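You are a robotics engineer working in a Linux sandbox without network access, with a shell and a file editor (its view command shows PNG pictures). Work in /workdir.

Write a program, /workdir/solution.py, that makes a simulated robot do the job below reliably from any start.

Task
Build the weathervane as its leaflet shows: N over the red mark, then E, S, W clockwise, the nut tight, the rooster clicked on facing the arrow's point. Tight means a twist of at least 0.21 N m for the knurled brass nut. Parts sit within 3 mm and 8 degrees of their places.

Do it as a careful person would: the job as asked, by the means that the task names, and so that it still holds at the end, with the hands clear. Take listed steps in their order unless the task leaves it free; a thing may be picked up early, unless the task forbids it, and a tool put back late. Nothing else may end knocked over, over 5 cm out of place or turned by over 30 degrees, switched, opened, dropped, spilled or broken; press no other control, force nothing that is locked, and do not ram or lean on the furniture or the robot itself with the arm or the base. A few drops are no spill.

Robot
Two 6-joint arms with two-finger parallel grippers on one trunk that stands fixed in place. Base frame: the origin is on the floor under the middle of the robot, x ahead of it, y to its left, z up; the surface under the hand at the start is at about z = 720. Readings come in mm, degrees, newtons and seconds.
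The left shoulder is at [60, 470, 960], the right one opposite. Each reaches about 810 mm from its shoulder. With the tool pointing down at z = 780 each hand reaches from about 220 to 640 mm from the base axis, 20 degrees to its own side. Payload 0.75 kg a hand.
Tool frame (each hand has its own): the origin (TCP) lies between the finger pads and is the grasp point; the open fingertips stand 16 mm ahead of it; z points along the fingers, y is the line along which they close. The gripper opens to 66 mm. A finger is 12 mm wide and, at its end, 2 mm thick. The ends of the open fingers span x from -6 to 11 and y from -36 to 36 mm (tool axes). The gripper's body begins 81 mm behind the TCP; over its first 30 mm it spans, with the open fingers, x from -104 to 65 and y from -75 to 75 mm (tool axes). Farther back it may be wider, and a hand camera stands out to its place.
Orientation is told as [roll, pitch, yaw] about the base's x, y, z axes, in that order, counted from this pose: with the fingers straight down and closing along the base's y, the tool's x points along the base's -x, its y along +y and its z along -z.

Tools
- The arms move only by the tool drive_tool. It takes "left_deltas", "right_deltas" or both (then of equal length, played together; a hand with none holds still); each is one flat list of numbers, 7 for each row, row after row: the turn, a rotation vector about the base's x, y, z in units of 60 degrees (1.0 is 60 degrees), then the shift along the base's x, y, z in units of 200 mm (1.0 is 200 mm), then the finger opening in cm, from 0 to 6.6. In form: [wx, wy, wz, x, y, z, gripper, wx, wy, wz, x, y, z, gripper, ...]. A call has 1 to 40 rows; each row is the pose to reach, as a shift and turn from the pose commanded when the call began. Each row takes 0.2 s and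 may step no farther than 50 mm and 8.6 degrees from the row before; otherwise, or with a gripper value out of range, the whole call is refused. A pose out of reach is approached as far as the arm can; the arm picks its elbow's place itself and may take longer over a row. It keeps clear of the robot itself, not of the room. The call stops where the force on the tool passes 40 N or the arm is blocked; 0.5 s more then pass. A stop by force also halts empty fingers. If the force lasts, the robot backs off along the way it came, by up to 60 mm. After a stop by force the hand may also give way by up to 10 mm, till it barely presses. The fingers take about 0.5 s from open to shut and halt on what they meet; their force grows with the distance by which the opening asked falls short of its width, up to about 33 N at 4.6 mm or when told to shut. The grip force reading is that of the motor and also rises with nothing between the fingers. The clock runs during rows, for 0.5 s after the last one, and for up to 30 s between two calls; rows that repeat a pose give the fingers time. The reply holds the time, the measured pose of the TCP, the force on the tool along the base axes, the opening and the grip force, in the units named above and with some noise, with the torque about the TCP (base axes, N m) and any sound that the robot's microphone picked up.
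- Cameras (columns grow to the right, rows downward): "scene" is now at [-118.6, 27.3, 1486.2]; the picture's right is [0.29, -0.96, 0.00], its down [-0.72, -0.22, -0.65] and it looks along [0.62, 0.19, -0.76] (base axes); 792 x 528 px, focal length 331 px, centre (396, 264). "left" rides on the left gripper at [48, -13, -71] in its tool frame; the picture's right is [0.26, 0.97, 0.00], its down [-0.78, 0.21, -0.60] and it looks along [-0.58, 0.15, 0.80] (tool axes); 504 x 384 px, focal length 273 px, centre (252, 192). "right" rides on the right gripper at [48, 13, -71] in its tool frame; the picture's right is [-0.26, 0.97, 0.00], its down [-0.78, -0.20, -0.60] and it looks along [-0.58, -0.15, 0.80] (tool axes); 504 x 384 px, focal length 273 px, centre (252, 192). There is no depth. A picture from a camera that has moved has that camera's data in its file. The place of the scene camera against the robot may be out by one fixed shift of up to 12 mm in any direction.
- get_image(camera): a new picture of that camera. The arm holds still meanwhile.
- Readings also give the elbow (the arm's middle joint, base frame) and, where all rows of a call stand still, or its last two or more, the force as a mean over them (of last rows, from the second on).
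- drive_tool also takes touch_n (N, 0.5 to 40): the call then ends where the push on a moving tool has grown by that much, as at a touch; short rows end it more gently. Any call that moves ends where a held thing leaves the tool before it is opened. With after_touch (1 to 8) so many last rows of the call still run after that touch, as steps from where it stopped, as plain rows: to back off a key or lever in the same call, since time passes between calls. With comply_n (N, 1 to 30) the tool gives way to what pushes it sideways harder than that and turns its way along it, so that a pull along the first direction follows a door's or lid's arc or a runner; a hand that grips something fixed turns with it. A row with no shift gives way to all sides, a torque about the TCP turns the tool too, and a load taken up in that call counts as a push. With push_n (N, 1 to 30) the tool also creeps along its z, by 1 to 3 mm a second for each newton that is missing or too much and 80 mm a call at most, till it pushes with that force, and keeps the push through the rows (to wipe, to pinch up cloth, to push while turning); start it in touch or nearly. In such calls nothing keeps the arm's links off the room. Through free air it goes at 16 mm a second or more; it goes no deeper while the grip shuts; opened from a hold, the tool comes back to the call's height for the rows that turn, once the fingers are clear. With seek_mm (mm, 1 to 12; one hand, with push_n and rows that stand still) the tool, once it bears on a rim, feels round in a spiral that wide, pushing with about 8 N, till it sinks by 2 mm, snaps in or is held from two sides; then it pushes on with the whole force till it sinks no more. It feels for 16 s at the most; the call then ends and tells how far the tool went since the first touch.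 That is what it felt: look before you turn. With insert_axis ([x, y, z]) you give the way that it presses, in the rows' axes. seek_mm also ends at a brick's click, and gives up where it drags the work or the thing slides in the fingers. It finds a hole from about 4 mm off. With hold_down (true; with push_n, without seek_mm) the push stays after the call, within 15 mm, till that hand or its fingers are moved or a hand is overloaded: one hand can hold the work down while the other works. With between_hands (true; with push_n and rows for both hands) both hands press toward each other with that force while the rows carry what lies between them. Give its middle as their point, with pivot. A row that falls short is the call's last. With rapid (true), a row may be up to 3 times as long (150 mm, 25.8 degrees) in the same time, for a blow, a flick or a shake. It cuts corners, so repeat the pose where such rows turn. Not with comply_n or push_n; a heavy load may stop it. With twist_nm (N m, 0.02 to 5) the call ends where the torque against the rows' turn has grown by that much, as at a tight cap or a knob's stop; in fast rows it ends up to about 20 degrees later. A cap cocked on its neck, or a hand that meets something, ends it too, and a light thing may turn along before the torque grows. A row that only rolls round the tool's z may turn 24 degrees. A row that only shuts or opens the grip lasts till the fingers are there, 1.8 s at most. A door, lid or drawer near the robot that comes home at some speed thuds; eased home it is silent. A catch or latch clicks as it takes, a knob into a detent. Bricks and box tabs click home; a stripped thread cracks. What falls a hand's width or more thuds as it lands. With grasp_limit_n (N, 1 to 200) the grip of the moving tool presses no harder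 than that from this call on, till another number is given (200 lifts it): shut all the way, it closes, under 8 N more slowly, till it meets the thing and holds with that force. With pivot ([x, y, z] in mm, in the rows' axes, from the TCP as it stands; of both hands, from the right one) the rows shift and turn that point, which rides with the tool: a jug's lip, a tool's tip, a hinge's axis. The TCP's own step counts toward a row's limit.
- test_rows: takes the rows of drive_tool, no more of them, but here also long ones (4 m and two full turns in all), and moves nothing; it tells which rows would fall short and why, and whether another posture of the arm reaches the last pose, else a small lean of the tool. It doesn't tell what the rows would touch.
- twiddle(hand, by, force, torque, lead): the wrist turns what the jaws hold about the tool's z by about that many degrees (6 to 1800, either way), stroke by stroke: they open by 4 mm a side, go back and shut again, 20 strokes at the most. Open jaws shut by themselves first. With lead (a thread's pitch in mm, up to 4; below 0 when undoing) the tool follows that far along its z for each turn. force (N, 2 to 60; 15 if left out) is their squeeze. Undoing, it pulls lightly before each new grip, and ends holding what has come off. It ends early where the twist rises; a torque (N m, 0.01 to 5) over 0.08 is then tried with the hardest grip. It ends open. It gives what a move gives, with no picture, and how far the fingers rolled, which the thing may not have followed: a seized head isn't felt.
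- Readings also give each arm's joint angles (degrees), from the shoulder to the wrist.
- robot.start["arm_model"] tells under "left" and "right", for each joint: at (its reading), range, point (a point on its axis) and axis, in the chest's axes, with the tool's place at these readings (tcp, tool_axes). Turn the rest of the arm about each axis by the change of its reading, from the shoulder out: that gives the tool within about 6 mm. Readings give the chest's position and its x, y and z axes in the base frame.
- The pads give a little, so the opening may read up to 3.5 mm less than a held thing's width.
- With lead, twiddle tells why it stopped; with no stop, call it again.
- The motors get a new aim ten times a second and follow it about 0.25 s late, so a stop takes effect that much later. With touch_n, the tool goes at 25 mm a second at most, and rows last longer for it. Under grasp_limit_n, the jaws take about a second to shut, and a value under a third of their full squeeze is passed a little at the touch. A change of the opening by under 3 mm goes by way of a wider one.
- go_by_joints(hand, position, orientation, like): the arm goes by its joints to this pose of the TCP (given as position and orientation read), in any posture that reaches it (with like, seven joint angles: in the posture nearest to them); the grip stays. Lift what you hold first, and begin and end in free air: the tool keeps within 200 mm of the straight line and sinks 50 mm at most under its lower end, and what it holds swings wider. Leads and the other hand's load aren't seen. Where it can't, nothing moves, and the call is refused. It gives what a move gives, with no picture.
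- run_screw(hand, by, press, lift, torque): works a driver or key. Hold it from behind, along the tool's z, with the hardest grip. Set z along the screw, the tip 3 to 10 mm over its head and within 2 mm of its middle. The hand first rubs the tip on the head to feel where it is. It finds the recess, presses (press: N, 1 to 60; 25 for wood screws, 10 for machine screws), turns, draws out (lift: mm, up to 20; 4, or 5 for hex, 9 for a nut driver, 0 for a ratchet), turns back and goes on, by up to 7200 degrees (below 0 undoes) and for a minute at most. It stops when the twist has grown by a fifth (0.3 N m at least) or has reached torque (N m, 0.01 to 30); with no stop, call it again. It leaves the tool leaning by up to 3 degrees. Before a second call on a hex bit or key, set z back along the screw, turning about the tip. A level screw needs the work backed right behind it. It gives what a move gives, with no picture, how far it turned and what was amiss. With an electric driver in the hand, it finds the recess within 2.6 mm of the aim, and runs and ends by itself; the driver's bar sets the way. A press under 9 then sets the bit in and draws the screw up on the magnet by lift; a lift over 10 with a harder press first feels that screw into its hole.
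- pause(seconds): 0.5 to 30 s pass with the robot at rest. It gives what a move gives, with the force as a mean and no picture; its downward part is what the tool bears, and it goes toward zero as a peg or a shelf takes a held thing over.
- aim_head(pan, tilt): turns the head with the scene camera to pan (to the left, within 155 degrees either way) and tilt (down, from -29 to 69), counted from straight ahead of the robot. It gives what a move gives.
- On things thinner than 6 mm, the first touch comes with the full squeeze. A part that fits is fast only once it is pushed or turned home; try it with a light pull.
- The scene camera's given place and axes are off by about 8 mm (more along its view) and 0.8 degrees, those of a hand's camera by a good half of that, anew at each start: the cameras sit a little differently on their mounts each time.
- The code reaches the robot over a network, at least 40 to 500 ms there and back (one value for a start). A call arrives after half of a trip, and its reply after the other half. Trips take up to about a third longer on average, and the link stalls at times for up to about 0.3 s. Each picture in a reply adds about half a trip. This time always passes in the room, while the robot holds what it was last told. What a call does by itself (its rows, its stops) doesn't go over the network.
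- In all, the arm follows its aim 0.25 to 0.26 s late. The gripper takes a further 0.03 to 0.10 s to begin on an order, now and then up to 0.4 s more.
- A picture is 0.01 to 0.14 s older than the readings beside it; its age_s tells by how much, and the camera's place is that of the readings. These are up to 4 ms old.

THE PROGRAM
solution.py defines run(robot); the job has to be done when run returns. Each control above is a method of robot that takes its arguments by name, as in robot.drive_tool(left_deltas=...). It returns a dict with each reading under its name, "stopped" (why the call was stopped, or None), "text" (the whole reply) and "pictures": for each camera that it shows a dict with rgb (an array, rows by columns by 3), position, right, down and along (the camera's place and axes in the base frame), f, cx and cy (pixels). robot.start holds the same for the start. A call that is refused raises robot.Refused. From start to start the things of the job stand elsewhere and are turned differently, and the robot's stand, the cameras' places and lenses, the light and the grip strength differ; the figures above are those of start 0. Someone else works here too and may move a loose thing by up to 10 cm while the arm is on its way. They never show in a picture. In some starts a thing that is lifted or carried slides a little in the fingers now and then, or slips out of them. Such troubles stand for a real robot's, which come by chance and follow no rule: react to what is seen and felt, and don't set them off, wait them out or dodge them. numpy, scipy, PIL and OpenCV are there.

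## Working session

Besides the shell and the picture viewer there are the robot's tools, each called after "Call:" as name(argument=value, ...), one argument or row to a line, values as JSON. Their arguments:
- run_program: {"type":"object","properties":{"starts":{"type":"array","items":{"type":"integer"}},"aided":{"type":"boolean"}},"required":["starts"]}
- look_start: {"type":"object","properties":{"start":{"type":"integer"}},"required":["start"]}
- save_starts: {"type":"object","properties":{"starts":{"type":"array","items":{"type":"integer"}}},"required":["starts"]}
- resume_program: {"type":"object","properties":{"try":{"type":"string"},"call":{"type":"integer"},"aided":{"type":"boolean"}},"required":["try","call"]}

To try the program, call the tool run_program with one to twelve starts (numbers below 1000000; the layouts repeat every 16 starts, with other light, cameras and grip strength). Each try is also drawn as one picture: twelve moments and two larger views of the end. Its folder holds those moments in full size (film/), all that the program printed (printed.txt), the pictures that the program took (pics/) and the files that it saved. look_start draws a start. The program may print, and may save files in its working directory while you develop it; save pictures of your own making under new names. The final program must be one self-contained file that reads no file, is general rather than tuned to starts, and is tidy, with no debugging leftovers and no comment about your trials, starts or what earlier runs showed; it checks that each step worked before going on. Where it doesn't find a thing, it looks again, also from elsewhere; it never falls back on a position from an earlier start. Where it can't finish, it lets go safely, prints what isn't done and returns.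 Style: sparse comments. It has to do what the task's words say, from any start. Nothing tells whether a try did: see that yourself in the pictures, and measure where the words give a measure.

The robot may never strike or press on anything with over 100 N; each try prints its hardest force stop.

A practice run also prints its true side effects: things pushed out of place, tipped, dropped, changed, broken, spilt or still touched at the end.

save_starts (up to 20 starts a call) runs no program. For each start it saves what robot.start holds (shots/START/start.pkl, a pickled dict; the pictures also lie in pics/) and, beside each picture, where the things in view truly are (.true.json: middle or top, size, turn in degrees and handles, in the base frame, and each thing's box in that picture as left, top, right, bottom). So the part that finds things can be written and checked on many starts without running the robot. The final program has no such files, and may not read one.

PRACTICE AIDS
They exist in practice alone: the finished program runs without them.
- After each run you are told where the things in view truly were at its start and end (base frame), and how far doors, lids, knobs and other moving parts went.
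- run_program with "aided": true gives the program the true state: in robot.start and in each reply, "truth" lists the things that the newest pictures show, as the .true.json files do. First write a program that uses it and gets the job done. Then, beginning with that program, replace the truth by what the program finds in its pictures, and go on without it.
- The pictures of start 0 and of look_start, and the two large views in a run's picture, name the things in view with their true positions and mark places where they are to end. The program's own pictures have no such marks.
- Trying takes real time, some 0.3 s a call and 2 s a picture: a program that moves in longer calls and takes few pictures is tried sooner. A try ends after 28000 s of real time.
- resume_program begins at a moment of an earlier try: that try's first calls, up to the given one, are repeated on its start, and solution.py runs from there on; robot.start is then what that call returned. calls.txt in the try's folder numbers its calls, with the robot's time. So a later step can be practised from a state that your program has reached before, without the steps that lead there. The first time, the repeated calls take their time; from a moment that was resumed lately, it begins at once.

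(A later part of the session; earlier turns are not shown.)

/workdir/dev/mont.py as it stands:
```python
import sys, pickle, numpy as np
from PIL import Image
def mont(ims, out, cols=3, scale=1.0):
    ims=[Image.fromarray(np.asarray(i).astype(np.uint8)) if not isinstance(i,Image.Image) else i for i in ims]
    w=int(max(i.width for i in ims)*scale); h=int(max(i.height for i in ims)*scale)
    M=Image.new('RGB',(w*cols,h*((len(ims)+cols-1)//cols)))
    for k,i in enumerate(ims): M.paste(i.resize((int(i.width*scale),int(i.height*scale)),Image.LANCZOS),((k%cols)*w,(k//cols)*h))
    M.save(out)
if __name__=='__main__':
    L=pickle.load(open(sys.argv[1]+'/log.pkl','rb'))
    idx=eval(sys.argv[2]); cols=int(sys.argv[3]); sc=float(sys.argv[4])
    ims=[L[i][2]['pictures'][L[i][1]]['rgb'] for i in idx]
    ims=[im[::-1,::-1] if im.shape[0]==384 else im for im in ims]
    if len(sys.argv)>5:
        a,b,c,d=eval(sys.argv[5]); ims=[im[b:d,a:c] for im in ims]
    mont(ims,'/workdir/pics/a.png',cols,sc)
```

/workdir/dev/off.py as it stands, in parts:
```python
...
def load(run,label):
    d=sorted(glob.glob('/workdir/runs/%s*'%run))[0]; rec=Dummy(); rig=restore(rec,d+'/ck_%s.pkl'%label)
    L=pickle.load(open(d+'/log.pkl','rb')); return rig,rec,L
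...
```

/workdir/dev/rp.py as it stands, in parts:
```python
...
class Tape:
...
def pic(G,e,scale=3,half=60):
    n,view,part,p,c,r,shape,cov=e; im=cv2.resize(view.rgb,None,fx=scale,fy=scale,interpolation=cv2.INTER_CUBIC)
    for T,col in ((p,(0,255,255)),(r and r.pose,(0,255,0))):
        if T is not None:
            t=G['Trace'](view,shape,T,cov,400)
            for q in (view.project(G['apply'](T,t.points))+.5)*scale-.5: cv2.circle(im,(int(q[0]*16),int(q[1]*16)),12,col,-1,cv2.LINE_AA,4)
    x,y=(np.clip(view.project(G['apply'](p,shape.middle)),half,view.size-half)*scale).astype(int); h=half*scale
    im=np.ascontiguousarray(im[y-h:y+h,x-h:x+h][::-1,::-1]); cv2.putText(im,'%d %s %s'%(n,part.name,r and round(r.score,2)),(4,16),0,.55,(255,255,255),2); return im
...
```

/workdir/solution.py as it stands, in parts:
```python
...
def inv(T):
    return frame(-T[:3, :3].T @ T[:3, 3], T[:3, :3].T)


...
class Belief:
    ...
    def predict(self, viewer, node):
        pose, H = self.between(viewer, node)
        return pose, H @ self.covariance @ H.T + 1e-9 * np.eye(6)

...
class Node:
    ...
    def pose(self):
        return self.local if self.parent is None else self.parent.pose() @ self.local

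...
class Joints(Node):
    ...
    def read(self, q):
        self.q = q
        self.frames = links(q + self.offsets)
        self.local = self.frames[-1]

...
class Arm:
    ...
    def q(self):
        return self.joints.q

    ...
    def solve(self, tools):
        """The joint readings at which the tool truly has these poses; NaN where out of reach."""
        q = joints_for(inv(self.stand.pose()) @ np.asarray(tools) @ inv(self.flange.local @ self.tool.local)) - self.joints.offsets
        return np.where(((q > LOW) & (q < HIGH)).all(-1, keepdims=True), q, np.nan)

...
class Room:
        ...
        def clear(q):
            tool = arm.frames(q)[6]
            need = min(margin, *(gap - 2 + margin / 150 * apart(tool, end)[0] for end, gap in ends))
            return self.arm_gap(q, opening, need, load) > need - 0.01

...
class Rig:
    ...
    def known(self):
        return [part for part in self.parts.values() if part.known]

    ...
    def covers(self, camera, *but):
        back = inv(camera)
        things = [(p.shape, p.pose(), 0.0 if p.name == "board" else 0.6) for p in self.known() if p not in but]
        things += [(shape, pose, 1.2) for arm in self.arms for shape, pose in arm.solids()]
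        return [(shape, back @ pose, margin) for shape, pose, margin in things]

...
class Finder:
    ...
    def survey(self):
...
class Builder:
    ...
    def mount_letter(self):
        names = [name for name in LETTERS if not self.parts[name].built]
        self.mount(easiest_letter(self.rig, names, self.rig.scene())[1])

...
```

View /workdir/pics/a.png

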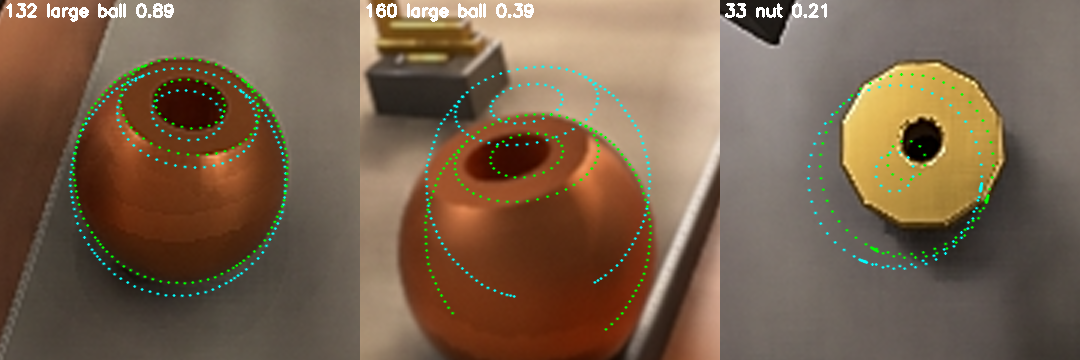

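```bash
cd /workdir/dev; cat > t5.py <<'E'
from rp import *
import rp
for run in sys.argv[1:]:
    d=sorted(glob.glob('/workdir/runs/%s*'%run))[0]
    src=open(d+'/solution.py').read(); G={'__name__':'x'}; exec(compile(src,'sol','exec'),G); os.chdir('/tmp')
    L=pickle.load(open(d+'/log.pkl','rb')); rec=G['Rec'](Tape(L,0)); R=G['Rig']; f0=R.fit; f1=R.fit_fingers; out=[]
    def fit(self,cam,view,part,*a,**kw):
        p,c=self.belief.predict(cam,part); r=f0(self,cam,view,part,*a,**kw)
        if part.name in('board','base') and r:
            o=G['untwist'](G['inv'](p)@r.pose); out.append('%s %.2f L%d m%.1f'%(part.name,r.score,r.trace.length,np.sqrt(o@np.linalg.solve(c+G['FIT_NOISE'],o))))
        return r
    def ff(self,arm,view):
        r=f1(self,arm,view); print(rec.n,arm.side[0],arm.q.round(),' '.join(out),'fing %.2f'%r.score,'|',arm.joints.offsets,G['d6'](G['inv'](arm.mount)@arm.camera.local)[:3],G['d6'](G['inv'](arm.origin)@arm.stand.pose())[:3]); out.clear(); return r
    R.fit=fit; R.fit_fingers=ff
    G['Finder'].find_board,G['Finder'].find_all,G['Finder'].find_missing=G['t_board'],G['t_all'],G['t_missing']
    b=G['Builder'](rec); b.finder.survey()
    print(run,{p.name[:4]:(p.pose()-G['true_pose'](rec,p.name))[:3,3].round(1).tolist() for p in b.rig.known()})
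E
python3 t5.py 018_start0 018_start2; grep -h cupola ../runs/018_start[02]/trace.txt | head -1 | cut -c1-700
```

```text
9 l [-62.  25.  90.  -0.  62. -30.] board 0.63 L530 m3.5 base 0.49 L1145 m2.2 board 0.12 L728 m2.1 base 0.57 L945 m4.9 fing 0.20 | [ 0.2  0.3  0.5 -1.3  2.6 -4.3] [-1.   7.4  4.7] [ 8.4 -7.1  8.7]
11 l [-38.  31.  74.   5. 101.  11.] board 0.43 L587 m5.9 base 0.27 L412 m2.5 fing 0.23 | [ 0.5  0.2  0.3 -1.2  2.7 -4.9] [-3.4  8.2  2.5] [ 7.7 -7.7  4. ]
13 l [-68.  12. 110.  42.  77.  57.] board 0.14 L597 m2.9 fing 0.21 | [ 0.5  0.2  0.3 -1.2  2.7 -4.9] [-3.4  8.2  2.5] [ 7.7 -7.7  4. ]
15 l [-48.  46.  44.  31.  87.  92.] board 0.27 L522 m3.7 base 0.37 L1207 m1.8 fing 0.22 | [ 0.5  0.2  0.3 -1.2  2.7 -4.9] [-3.4  8.2  2.5] [ 7.7 -7.7  4. ]
17 l [-53.  32.  75. -14.  72.  17.] board 0.27 L840 m3.1 base 0.15 L279 m0.8 fing 0.22 | [ 0.5  0.2  0.3 -1.2  2.7 -4.9] [-3.4  8.2  2.5] [ 7.7 -7.7  4. ]
22 r [61. 34. 78. -0. 68. 34.] board 0.57 L925 m2.3 base 0.13 L1013 m3.5 board 0.62 L1528 m3.1 base 0.25 L859 m4.9 fing 0.57 | [ 1.9 -0.4  0.6 -0.1 -0.2  0.4] [ 3.   0.8 -8.2] [ 5.5 -7.2  1.2]
24 r [ 37.  41.  58. -11. 108. -22.] board 0.82 L781 m3.0 base 0.14 L394 m2.7 fing 0.59 | [ 2.  -0.4  0.2 -0.1 -0.3  0.6] [ 3.   0.8 -8.2] [ 4.8 -8.   1.5]
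26 r [ 66.  20. 103. -41.  82. -53.] board 0.65 L1057 m1.8 base 0.22 L51 m1.8 fing 0.56 | [ 2.  -0.1  0.2 -0.1 -0.6  0.6] [ 3.   0.8 -8.2] [ 5.  -7.2  5.2]
28 r [ 44.  46.  50. -13.  92. -60.] board 0.61 L764 m2.2 base 0.17 L971 m3.6 fing 0.62 | [ 2.1  0.   0.  -0.1 -0.5  0.6] [ 3.1  0.7 -8.2] [ 4.8 -7.8  4.2]
30 r [54. 42. 61. 15. 79. -8.] board 0.67 L566 m3.5 base 0.12 L319 m1.0 fing 0.61 | [ 2.1 -0.2 -0.  -0.  -0.4  0.6] [ 3.2  0.8 -8.1] [ 5.9 -7.   4.3]
018_start0 {'boar': [-19.7, 0.0, 1.1], 'base': [4.3, 0.4, -0.6], 'cupo': [1.9, -0.1, -0.0], 'roof': [4.1, 1.8, 0.0], 'larg': [3.4, 0.8, -0.4], 'smal': [-11.3, -6.7, 0.2], 'nut': [3.8, -2.1, -0.1], 'cros': [0.7, -3.9, -0.1], 'N': [3.2, 5.7, -0.1], 'E': [-3.3, -2.2, -0.0], 'S': [4.7, 3.5, -0.0], 'W': [-0.2, -4.3, 0.1], 'arro': [-4.2, 2.5, 0.2], 'roos': [-0.0, 6.3, -0.4]}
9 l [-56.  10. 115.  -2.  53. -41.] board 0.74 L601 m1.3 base 0.77 L976 m4.1 board 0.62 L629 m1.4 base 0.80 L906 m2.6 fing 0.64 | [-0.5  0.6 -0.   2.4  0.4 -1.1] [-0.8  1.6 -5. ] [ 2.8 -5.8  5.1]
11 l [-36.  -0. 122.   2.  86.   8.] board 0.96 L433 m3.0 base 0.68 L199 m2.4 fing 0.64 | [-0.3  0.7  0.4  2.5 -0.5 -0.6] [-0.8  1.7 -5. ] [ 2.  -8.   9.5]
13 l [-79.   7. 121.  41.  75.  50.] board 0.52 L761 m1.7 base 0.83 L1062 m1.8 fing 0.63 | [-0.4  0.8 -0.2  2.4  0.1 -0.7] [-0.9  1.9 -5.1] [ 0.7 -6.6  6.4]
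15 l [-38.  22.  89.  28.  76.  73.] board 0.84 L588 m2.0 base 0.74 L1222 m2.3 fing 0.63 | [-0.4  0.7  0.   2.3  0.  -0.7] [-0.9  2.  -5.2] [-0.1 -6.7  5.7]
17 l [-36.  21.  95. -19.  66.  17.] board 0.65 L874 m1.9 base 0.72 L1284 m1.7 fing 0.60 | [-0.3  0.6 -0.   2.2  0.  -0.6] [-0.9  2.  -5.2] [-0.2 -6.4  5.4]
22 r [64. 52. 44. 15. 78. 34.] board 0.50 L215 m1.8 base 0.16 L1103 m1.9 board 0.57 L905 m3.6 base 0.09 L876 m3.1 fing 0.30 | [ 0.2  0.2  1.  -3.6 -0.3  0.6] [-1.1  3.1 -3.6] [ 0.6 -3.2  5.6]
24 r [ 54.  44.  73. -98.  39. -63.] board 0.34 L444 m2.4 base 0.17 L118 m1.2 fing 0.39 | [ 0.2  0.2  1.  -3.6 -0.3  0.6] [-1.1  3.1 -3.6] [ 0.6 -3.2  5.6]
26 r [ 56.  22. 107. -90.  36. -63.] board 0.23 L1224 m3.2 base 0.27 L185 m1.9 fing 0.41 | [ 0.2  0.2  1.  -3.6 -0.3  0.6] [-1.1  3.1 -3.6] [ 0.6 -3.2  5.6]
28 r [  68.   41.   78. -100.   38.  -62.] board 0.51 L200 m1.1 base 0.14 L1252 m1.9 fing 0.33 | [ 0.2  0.2  1.1 -3.6 -0.5  0.7] [-0.7  2.6 -3.8] [ 1.  -3.6  5.6]
30 r [  78.   37.   81. -104.   34.  -61.] board 0.29 L241 m3.6 base 0.12 L649 m2.0 fing 0.48 | [ 0.2  0.2  1.1 -3.6 -0.5  0.7] [-0.7  2.6 -3.8] [ 1.  -3.6  5.6]
018_start2 {'boar': [1.2, 0.5, 0.3], 'base': [0.7, 0.8, -0.2], 'cupo': [0.5, 0.7, 0.0], 'roof': [0.8, 0.9, -0.0], 'larg': [1.1, -1.9, 0.0], 'smal': [0.7, 0.4, -0.1], 'nut': [-10.8, 2.6, 0.0], 'cros': [-0.4, -0.8, -0.1], 'N': [0.7, -0.4, 0.0], 'E': [1.0, -1.3, 0.1], 'S': [0.6, 0.1, 0.0], 'W': [1.4, -0.4, -0.1], 'arro': [0.8, -0.1, -0.0], 'roos': [0.7, -0.1, -0.0]}
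[31 56s 70r] {'cupola': [30, 53, 24, 23, 81, 13, 22, 13, 14], 'roof': [66, 45, 23, 72, 58, 27, 31, 31], 'cross': [73, 68, 44, 63, 21, 63, 14, 12, 20, 17], 'W': [54, 36, 16, 39, 14, 57], 'arrow': [44, 53, 35, 31, 51, 40, 49, 29], 'rooster': [40, 71, 26, 53, 18, 18, 19, 10], 'nut': [70, 11, 45, 0, 6, 7, 5], 'large ball': [75, 37, 89, 27, 20, 14, 23], 'N': [77, 7, 8, 5, 3], 'E': [37, 51, 69, 21, 36, 35], 'S': [59, 1, 14, 34, 11, 34], 'small ball': [6, 79, 71]}
```

```bash
cd /workdir/dev; cat > t6.py <<'E'
from rp import *
import rp
d='/workdir/runs/018_start9'
src=open(d+'/solution.py').read(); G={'__name__':'x'}; exec(compile(src,'sol','exec'),G); os.chdir('/tmp')
L=pickle.load(open(d+'/log.pkl','rb')); tape=Tape(L,0); rec=G['Rec'](tape); R=G['Rig']; f0=R.fit
b=G['Builder'](rec); G['restore_job'](rec,b,d+'/ck_10.pkl'); tape.i=rec.n; a=b.rig.arms[0]; inv=G['inv']; ims=[]
def fit(self,cam,view,part,*x,**kw):
    p,c=self.belief.predict(cam,part); cov=self.covers(cam.pose(),part); r=f0(self,cam,view,part,*x,**kw)
    W,C=b.parts['W'],b.parts['cross']
    if rec.n>485 and rec.n<510: print(rec.n,'LR'[cam is not a.camera],part.name[:2],'%.2f'%r.score,'told',(a.origin@G['links'](a.q)[-1])[:3,3],'q',a.q.round(2).tolist() if part is C and cam is not a.camera else '','W',W.pose()[:3,3],'C',C.pose()[:3,3],'rel',(W.pose()-C.pose())[:3,3],rec.truth['W']['centre'] if part is W and cam is a.camera else '')
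    if rec.n in (495,496): ims.append(pic(G,(rec.n,view,part,p,c,r,part.shape,cov),3,75))
    return r
R.fit=fit
b.mount_letter(); mont(ims,'/workdir/pics/a.png',4,.85)
E
python3 t6.py | cut -c1-220
```

```text
486 L cr 0.68 told [509.  174.2 942.2] q  W [510.6 176.5 898.8] C [511.5 241.6 862.7] rel [ -0.9 -65.   36.1] 
486 L W 0.60 told [509.  174.2 942.2] q  W [510.7 176.4 899.3] C [511.5 241.6 862.6] rel [ -0.9 -65.2  36.7] [510.0, 176.0, 923.0]
488 R cr 0.59 told [509.5 174.  943.1] q [-32.54, 39.82, 52.0, -2.23, 88.05, 60.25] W [511.2 175.9 900.2] C [511.5 241.5 862.5] rel [ -0.3 -65.6  37.7] 
488 R W 0.51 told [509.5 174.  943.1] q  W [511.  176.4 901.2] C [511.5 241.4 862.5] rel [ -0.5 -65.1  38.7] 
489 L cr 0.69 told [508.8 174.4 943.4] q  W [510.4 176.9 901.6] C [511.5 241.4 862.4] rel [ -1.1 -64.5  39.2] 
489 L W 0.63 told [508.8 174.4 943.4] q  W [510.4 176.9 901.7] C [511.5 241.4 862.5] rel [ -1.2 -64.5  39.3] [509.0, 176.0, 925.0]
492 R cr 0.60 told [507.9 172.9 928.9] q [-33.06, 39.9, 54.57, -1.34, 85.46, 60.35] W [509.7 175.8 887.3] C [511.5 241.4 862.4] rel [ -1.8 -65.6  24.8] 
492 R W 0.61 told [507.9 172.9 928.9] q  W [509.8 175.9 887.2] C [511.5 241.4 862.4] rel [ -1.7 -65.5  24.8] 
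493 L cr 0.65 told [506.9 173.3 928.9] q  W [509.  176.5 887.4] C [511.5 241.4 862.4] rel [ -2.5 -64.9  24.9] 
493 L W 0.68 told [506.9 173.3 928.9] q  W [509.  176.5 887.4] C [511.5 241.4 862.4] rel [ -2.5 -64.9  25. ] [508.0, 175.0, 910.0]
495 R cr 0.61 told [508.  172.3 927.2] q [-33.08, 39.79, 55.08, -1.42, 84.78, 60.65] W [510.2 175.3 885.6] C [511.5 241.4 862.4] rel [ -1.3 -66.1  23.2] 
495 R W 0.60 told [508.  172.3 927.2] q  W [510.3 175.4 885.3] C [511.5 241.4 862.4] rel [ -1.2 -66.   22.9] 
496 L cr 0.66 told [507.  172.9 926.7] q  W [509.3 176.1 885. ] C [511.5 241.4 862.4] rel [ -2.2 -65.3  22.6] 
496 L W 0.69 told [507.  172.9 926.7] q  W [509.2 176.  885. ] C [511.5 241.4 862.4] rel [ -2.2 -65.4  22.6] [508.0, 175.0, 908.0]
502 R cr 0.62 told [506.9 172.4 937.1] q [-33.05, 38.37, 55.75, -1.64, 84.5, 60.58] W [509.7 174.9 895.3] C [511.5 241.4 862.4] rel [ -1.8 -66.5  33. ] 
502 R W 0.58 told [506.9 172.4 937.1] q  W [509.7 175.1 895.3] C [511.5 241.4 862.4] rel [ -1.7 -66.3  32.9] 
503 L cr 0.67 told [506.1 172.8 937.1] q  W [508.9 175.6 895.4] C [511.5 241.4 862.4] rel [ -2.6 -65.8  33. ] 
503 L W 0.59 told [506.1 172.8 937.1] q  W [508.7 175.5 895.4] C [511.5 241.4 862.4] rel [ -2.7 -65.9  33.1] [507.0, 175.0, 918.0]
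507 R cr 0.61 told [507.6 172.1 930.4] q [-33.13, 39.23, 55.48, -1.39, 84.48, 60.1] W [509.9 175.2 888.7] C [511.4 241.4 862.4] rel [ -1.5 -66.2  26.3] 
507 R W 0.60 told [507.6 172.1 930.4] q  W [510.1 175.2 888.6] C [511.4 241.4 862.4] rel [ -1.4 -66.2  26.2] 
508 L cr 0.66 told [506.5 172.8 930.2] q  W [508.9 175.9 888.5] C [511.4 241.4 862.4] rel [ -2.5 -65.5  26.1] 
508 L W 0.67 told [506.5 172.8 930.2] q  W [508.9 175.9 888.6] C [511.4 241.4 862.4] rel [ -2.6 -65.5  26.2] [508.0, 175.0, 911.0]
```

View /workdir/pics/a.png

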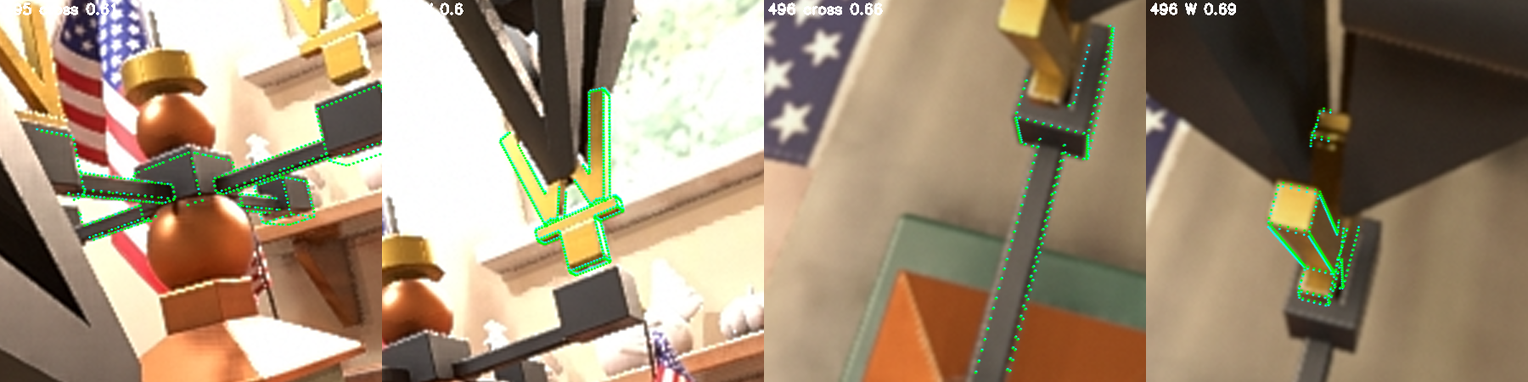

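```bash
cd /workdir/dev; cat > t6.py <<'E'
from rp import *
d='/workdir/runs/018_start9'
src=open(d+'/solution.py').read(); G={'__name__':'x'}; exec(compile(src,'sol','exec'),G); os.chdir('/tmp')
L=pickle.load(open(d+'/log.pkl','rb')); tape=Tape(L,0); rec=G['Rec'](tape); R=G['Rig']
b=G['Builder'](rec); G['restore_job'](rec,b,d+'/ck_10.pkl'); tape.i=rec.n; a=b.rig.arms[0]; inv=G['inv']; A=G['Arm']
np.set_printoptions(precision=2,suppress=True,linewidth=200)
s0=A.send; n0=R.snap
def send(self,aims,**k):
    r=s0(self,aims,**k)
    if self is a and 489<rec.n<516: c=G['joints_for'](inv(a.origin)@a.aim); print(rec.n,'%.1f'%rec.t,len(aims),'want',a.wanted[[0,1,2,3,4]],'q-want',(a.q-a.wanted)[:5],'cmd+sag-q',(c+G['sag'](c)-a.q)[:5],'way',a.way[:5].round(1),'bias',a.bias[:5])
    return r
def snap(self,arm):
    v=n0(self,arm)
    if arm is a and 489<rec.n<516: print(rec.n,'   picture q-want',(a.q-a.wanted)[:5])
    return v
A.send=send; R.snap=snap
b.mount_letter(); print(a.band)
E
python3 t6.py | cut -c1-230; sed -n '489,500p' ../runs/018_start9/calls.txt
```

```text
490 880.5 4 want [-33.04  39.79  54.52  -1.43  85.46] q-want [ 0.06 -0.03  0.06  0.14  0.04] cmd+sag-q [-0.19  0.9   0.56 -0.03 -0.49] way [-1.  1.  1.  1. -1.] bias [ 0.01  0.23 -0.28 -0.01  0.2 ]
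491 881.5 2 want [-33.08  39.79  54.62  -1.35  85.35] q-want [ 0.02  0.11 -0.05  0.01  0.11] cmd+sag-q [-0.19  0.79  0.63 -0.06 -0.58] way [-1.  1.  1.  0. -1.] bias [ 0.04  0.21 -0.25  0.05  0.22]
493    picture q-want [-0.06 -0.11  0.34  0.16  0.  ]
494 882.9 2 want [-33.08  39.58  54.92  -1.45  85.12] q-want [ 0.    0.22  0.16  0.03 -0.33] cmd+sag-q [-0.06 -1.19  0.2  -0.18 -0.2 ] way [-0.  -0.6  0.3 -1.  -1. ] bias [ 0.05  0.26 -0.27  0.06  0.27]
496    picture q-want [-0.04  0.05  0.55  0.14 -0.42]
497 884.2 2 want [-33.08  39.29  55.41  -1.48  84.68] q-want [-0.01 -0.1  -0.19  0.01 -0.16] cmd+sag-q [ 0.04 -1.42  0.13 -0.17 -0.16] way [ 0.7 -1.  -0.7 -1.  -1. ] bias [ 0.05  0.37 -0.19  0.07  0.1 ]
498 885.2 2 want [-33.08  39.2   55.22  -1.48  84.89] q-want [ 0.01 -0.68  0.51  0.06 -0.29] cmd+sag-q [ 0.04 -0.78 -0.46 -0.23  0.48] way [ 0.8 -1.  -0.7 -1.   1. ] bias [ 0.05  0.32 -0.28  0.08  0.02]
499 886.2 2 want [-33.1   38.52  55.73  -1.45  84.53] q-want [-0.   -0.05 -0.08  0.04  0.19] cmd+sag-q [ 0.01 -1.03 -0.16 -0.24 -0.11] way [ 0.5 -1.  -0.7 -1.  -0.2] bias [ 0.05  0.02 -0.02  0.1  -0.12]
500 887.2 2 want [-33.1   38.46  55.65  -1.44  84.63] q-want [ 0.01 -0.1   0.12 -0.32 -0.33] cmd+sag-q [-0.02 -0.95 -0.32  0.09  0.12] way [ 0.3 -1.  -0.7 -1.  -1. ] bias [ 0.05 -0.01 -0.06  0.12 -0.02]
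501 888.2 2 want [-33.01  38.37  55.77  -1.65  84.53] q-want [-0.04 -0.   -0.02  0.01 -0.02] cmd+sag-q [ 0.11 -0.99 -0.24  0.12  0.42] way [ 1.  -1.  -0.7  0.9  1. ] bias [ 0.06 -0.06 -0.   -0.04 -0.19]
503    picture q-want [-0.1  -0.15  0.24  0.11 -0.03]
504 889.8 3 want [-33.18  39.11  55.75  -1.28  84.31] q-want [ 0.1  -0.21  0.03  0.21  0.04] cmd+sag-q [-0.16  1.27 -0.38 -0.09 -0.05] way [-0.2  1.  -1.   1.  -1. ] bias [ 0.03 -0.06 -0.01 -0.03 -0.2 ]
505 890.7 2 want [-33.23  38.98  55.79  -1.17  84.3 ] q-want [-0.09  0.05 -0.06 -0.21 -0.08] cmd+sag-q [-0.13  1.14 -0.31  0.07  0.05] way [-1.   1.  -1.  -0.7 -1. ] bias [ 0.09 -0.16  0.    0.07 -0.18]
506 891.7 2 want [-33.16  39.09  55.72  -1.32  84.34] q-want [ 0.03  0.14 -0.24 -0.07  0.14] cmd+sag-q [ 0.05  1.01 -0.09  0.12  0.28] way [ 1.   1.  -1.   0.2  1. ] bias [ 0.04 -0.13 -0.03 -0.03 -0.22]
508    picture q-want [-0.02 -0.11  0.25  0.06 -0.01]
509 893.1 2 want [-33.19  38.86  56.2   -1.25  83.9 ] q-want [ 0.07  0.27  0.01 -0.12  0.32] cmd+sag-q [-0.03 -1.2   0.47  0.21 -0.35] way [ 0.8 -1.   1.   0.3 -1. ] bias [ 0.06 -0.06 -0.15 -0.06 -0.14]
510 894.0 2 want [-33.16  39.13  56.21  -1.33  83.81] q-want [ 0.05 -0.02  0.01 -0.04  0.41] cmd+sag-q [-0.12 -1.08  0.47  0.26 -0.64] way [ 0.1 -1.   1.   1.  -1. ] bias [ 0.09  0.08 -0.14 -0.12  0.01]
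511 895.0 2 want [-33.16  39.12  56.22  -1.33  83.81] q-want [-0.04  0.    0.01  0.21 -0.03] cmd+sag-q [-0.15 -1.09  0.46  0.03 -0.45] way [-0.7 -1.   1.   1.  -1. ] bias [ 0.12  0.07 -0.14 -0.14  0.22]
512 896.0 2 want [-33.19  39.02  57.06  -1.25  82.88] q-want [-0.    0.1  -0.06  0.15 -0.1 ] cmd+sag-q [-0.21 -1.24  0.52 -0.02 -0.36] way [-1. -1.  1.  1. -1.] bias [ 0.09  0.07 -0.13 -0.04  0.2 ]
513 897.0 2 want [-33.23  39.12  57.    -1.17  82.91] q-want [-0.02 -0.21  0.55  0.1  -0.33] cmd+sag-q [-0.2  -0.93 -0.09 -0.07  0.41] way [-1.  -1.   1.  -0.1  1. ] bias [ 0.09  0.07 -0.13 -0.04  0.2 ]
514 898.0 2 want [-33.24  38.91  57.55  -1.14  82.38] q-want [-0.14  0.02 -0.08  0.13  0.16] cmd+sag-q [-0.06 -1.03  0.23 -0.23 -0.5 ] way [-1. -1.  1. -1. -1.] bias [ 0.08 -0.04  0.15  0.01  0.03]
515 898.9 2 want [-33.26  38.93  57.48  -1.1   82.45] q-want [-0.1  -0.09  0.09  0.04 -0.05] cmd+sag-q [ 0.2  -0.93  0.11 -0.23 -0.36] way [ 1. -1.  1. -1. -1.] bias [ 0.01 -0.03  0.11  0.08  0.11]
[0.13 1.02 0.33 0.11 0.31 0.14]
489 879.1 s get_image
490 880.5 s drive_tool
491 881.5 s drive_tool
492 881.6 s get_image
493 881.8 s get_image
494 882.9 s drive_tool
495 883.0 s get_image
496 883.2 s get_image
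497 884.2 s drive_tool
498 885.2 s drive_tool
499 886.2 s drive_tool
500 887.2 s drive_tool
```

```bash
cd /workdir && ls dev runs && wc -l dev/p*.py && cat dev/mk.sh
```

```text
dev:
a1.py
a2.py
a3.py
a4.py
a5.py
a6.py
a7.py
a8.py
a9.py
arm.pkl
ba.py
ba1.pkl
ba2.pkl
dims.py
dl.py
e1.py
e2.py
e3.py
e4.py
fake.py
harness.py
m.py
mk.sh
mont.py
mounts.pkl
off.py
old_p7.txt
p0_head.py
p1_geom.py
p2_models.py
p3_vision.py
p4_belief.py
p5_arm.py
p6_rig.py
p7_plan.py
p8_find.py
p9_job.py
plot.py
rp.py
show.py
t1.py
t2.py
t3.py
t4.py
t5.py
t6.py
xlib.py

runs:
002_start1
003_start0
004_start0
005_start0
005_start7
005_start8
006_start0
007_start0
008_start1
009_start1
010_start1
011_start0
012_start0
013_start0
014_start0
015_start0
016_start0
016_start5
016_start7
016_start8
017_start1
017_start10
017_start11
017_start12
017_start13
017_start14
017_start15
017_start3
017_start4
017_start5
017_start6
017_start8
018_start0
018_start2
018_start7
018_start9
  104 dev/p0_head.py
  139 dev/p1_geom.py
   90 dev/p2_models.py
  172 dev/p3_vision.py
  173 dev/p4_belief.py
  187 dev/p5_arm.py
  197 dev/p6_rig.py
  309 dev/p7_plan.py
   66 dev/p8_find.py
  321 dev/p9_job.py
   18 dev/plot.py
 1776 total
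#!/bin/bash
# usage: mk.sh "TRUTH=1;RESUME='';LAST=99" [extra files]
cd /workdir/dev; C="$1"; shift; (cat p[0-9]_*.py harness.py m.py "$@"; echo "TRUTH=0;RESUME='';LAST=99"; echo "$C") > ../solution.py; python3 -m py_compile ../solution.py && rm -rf ../__pycache__
```

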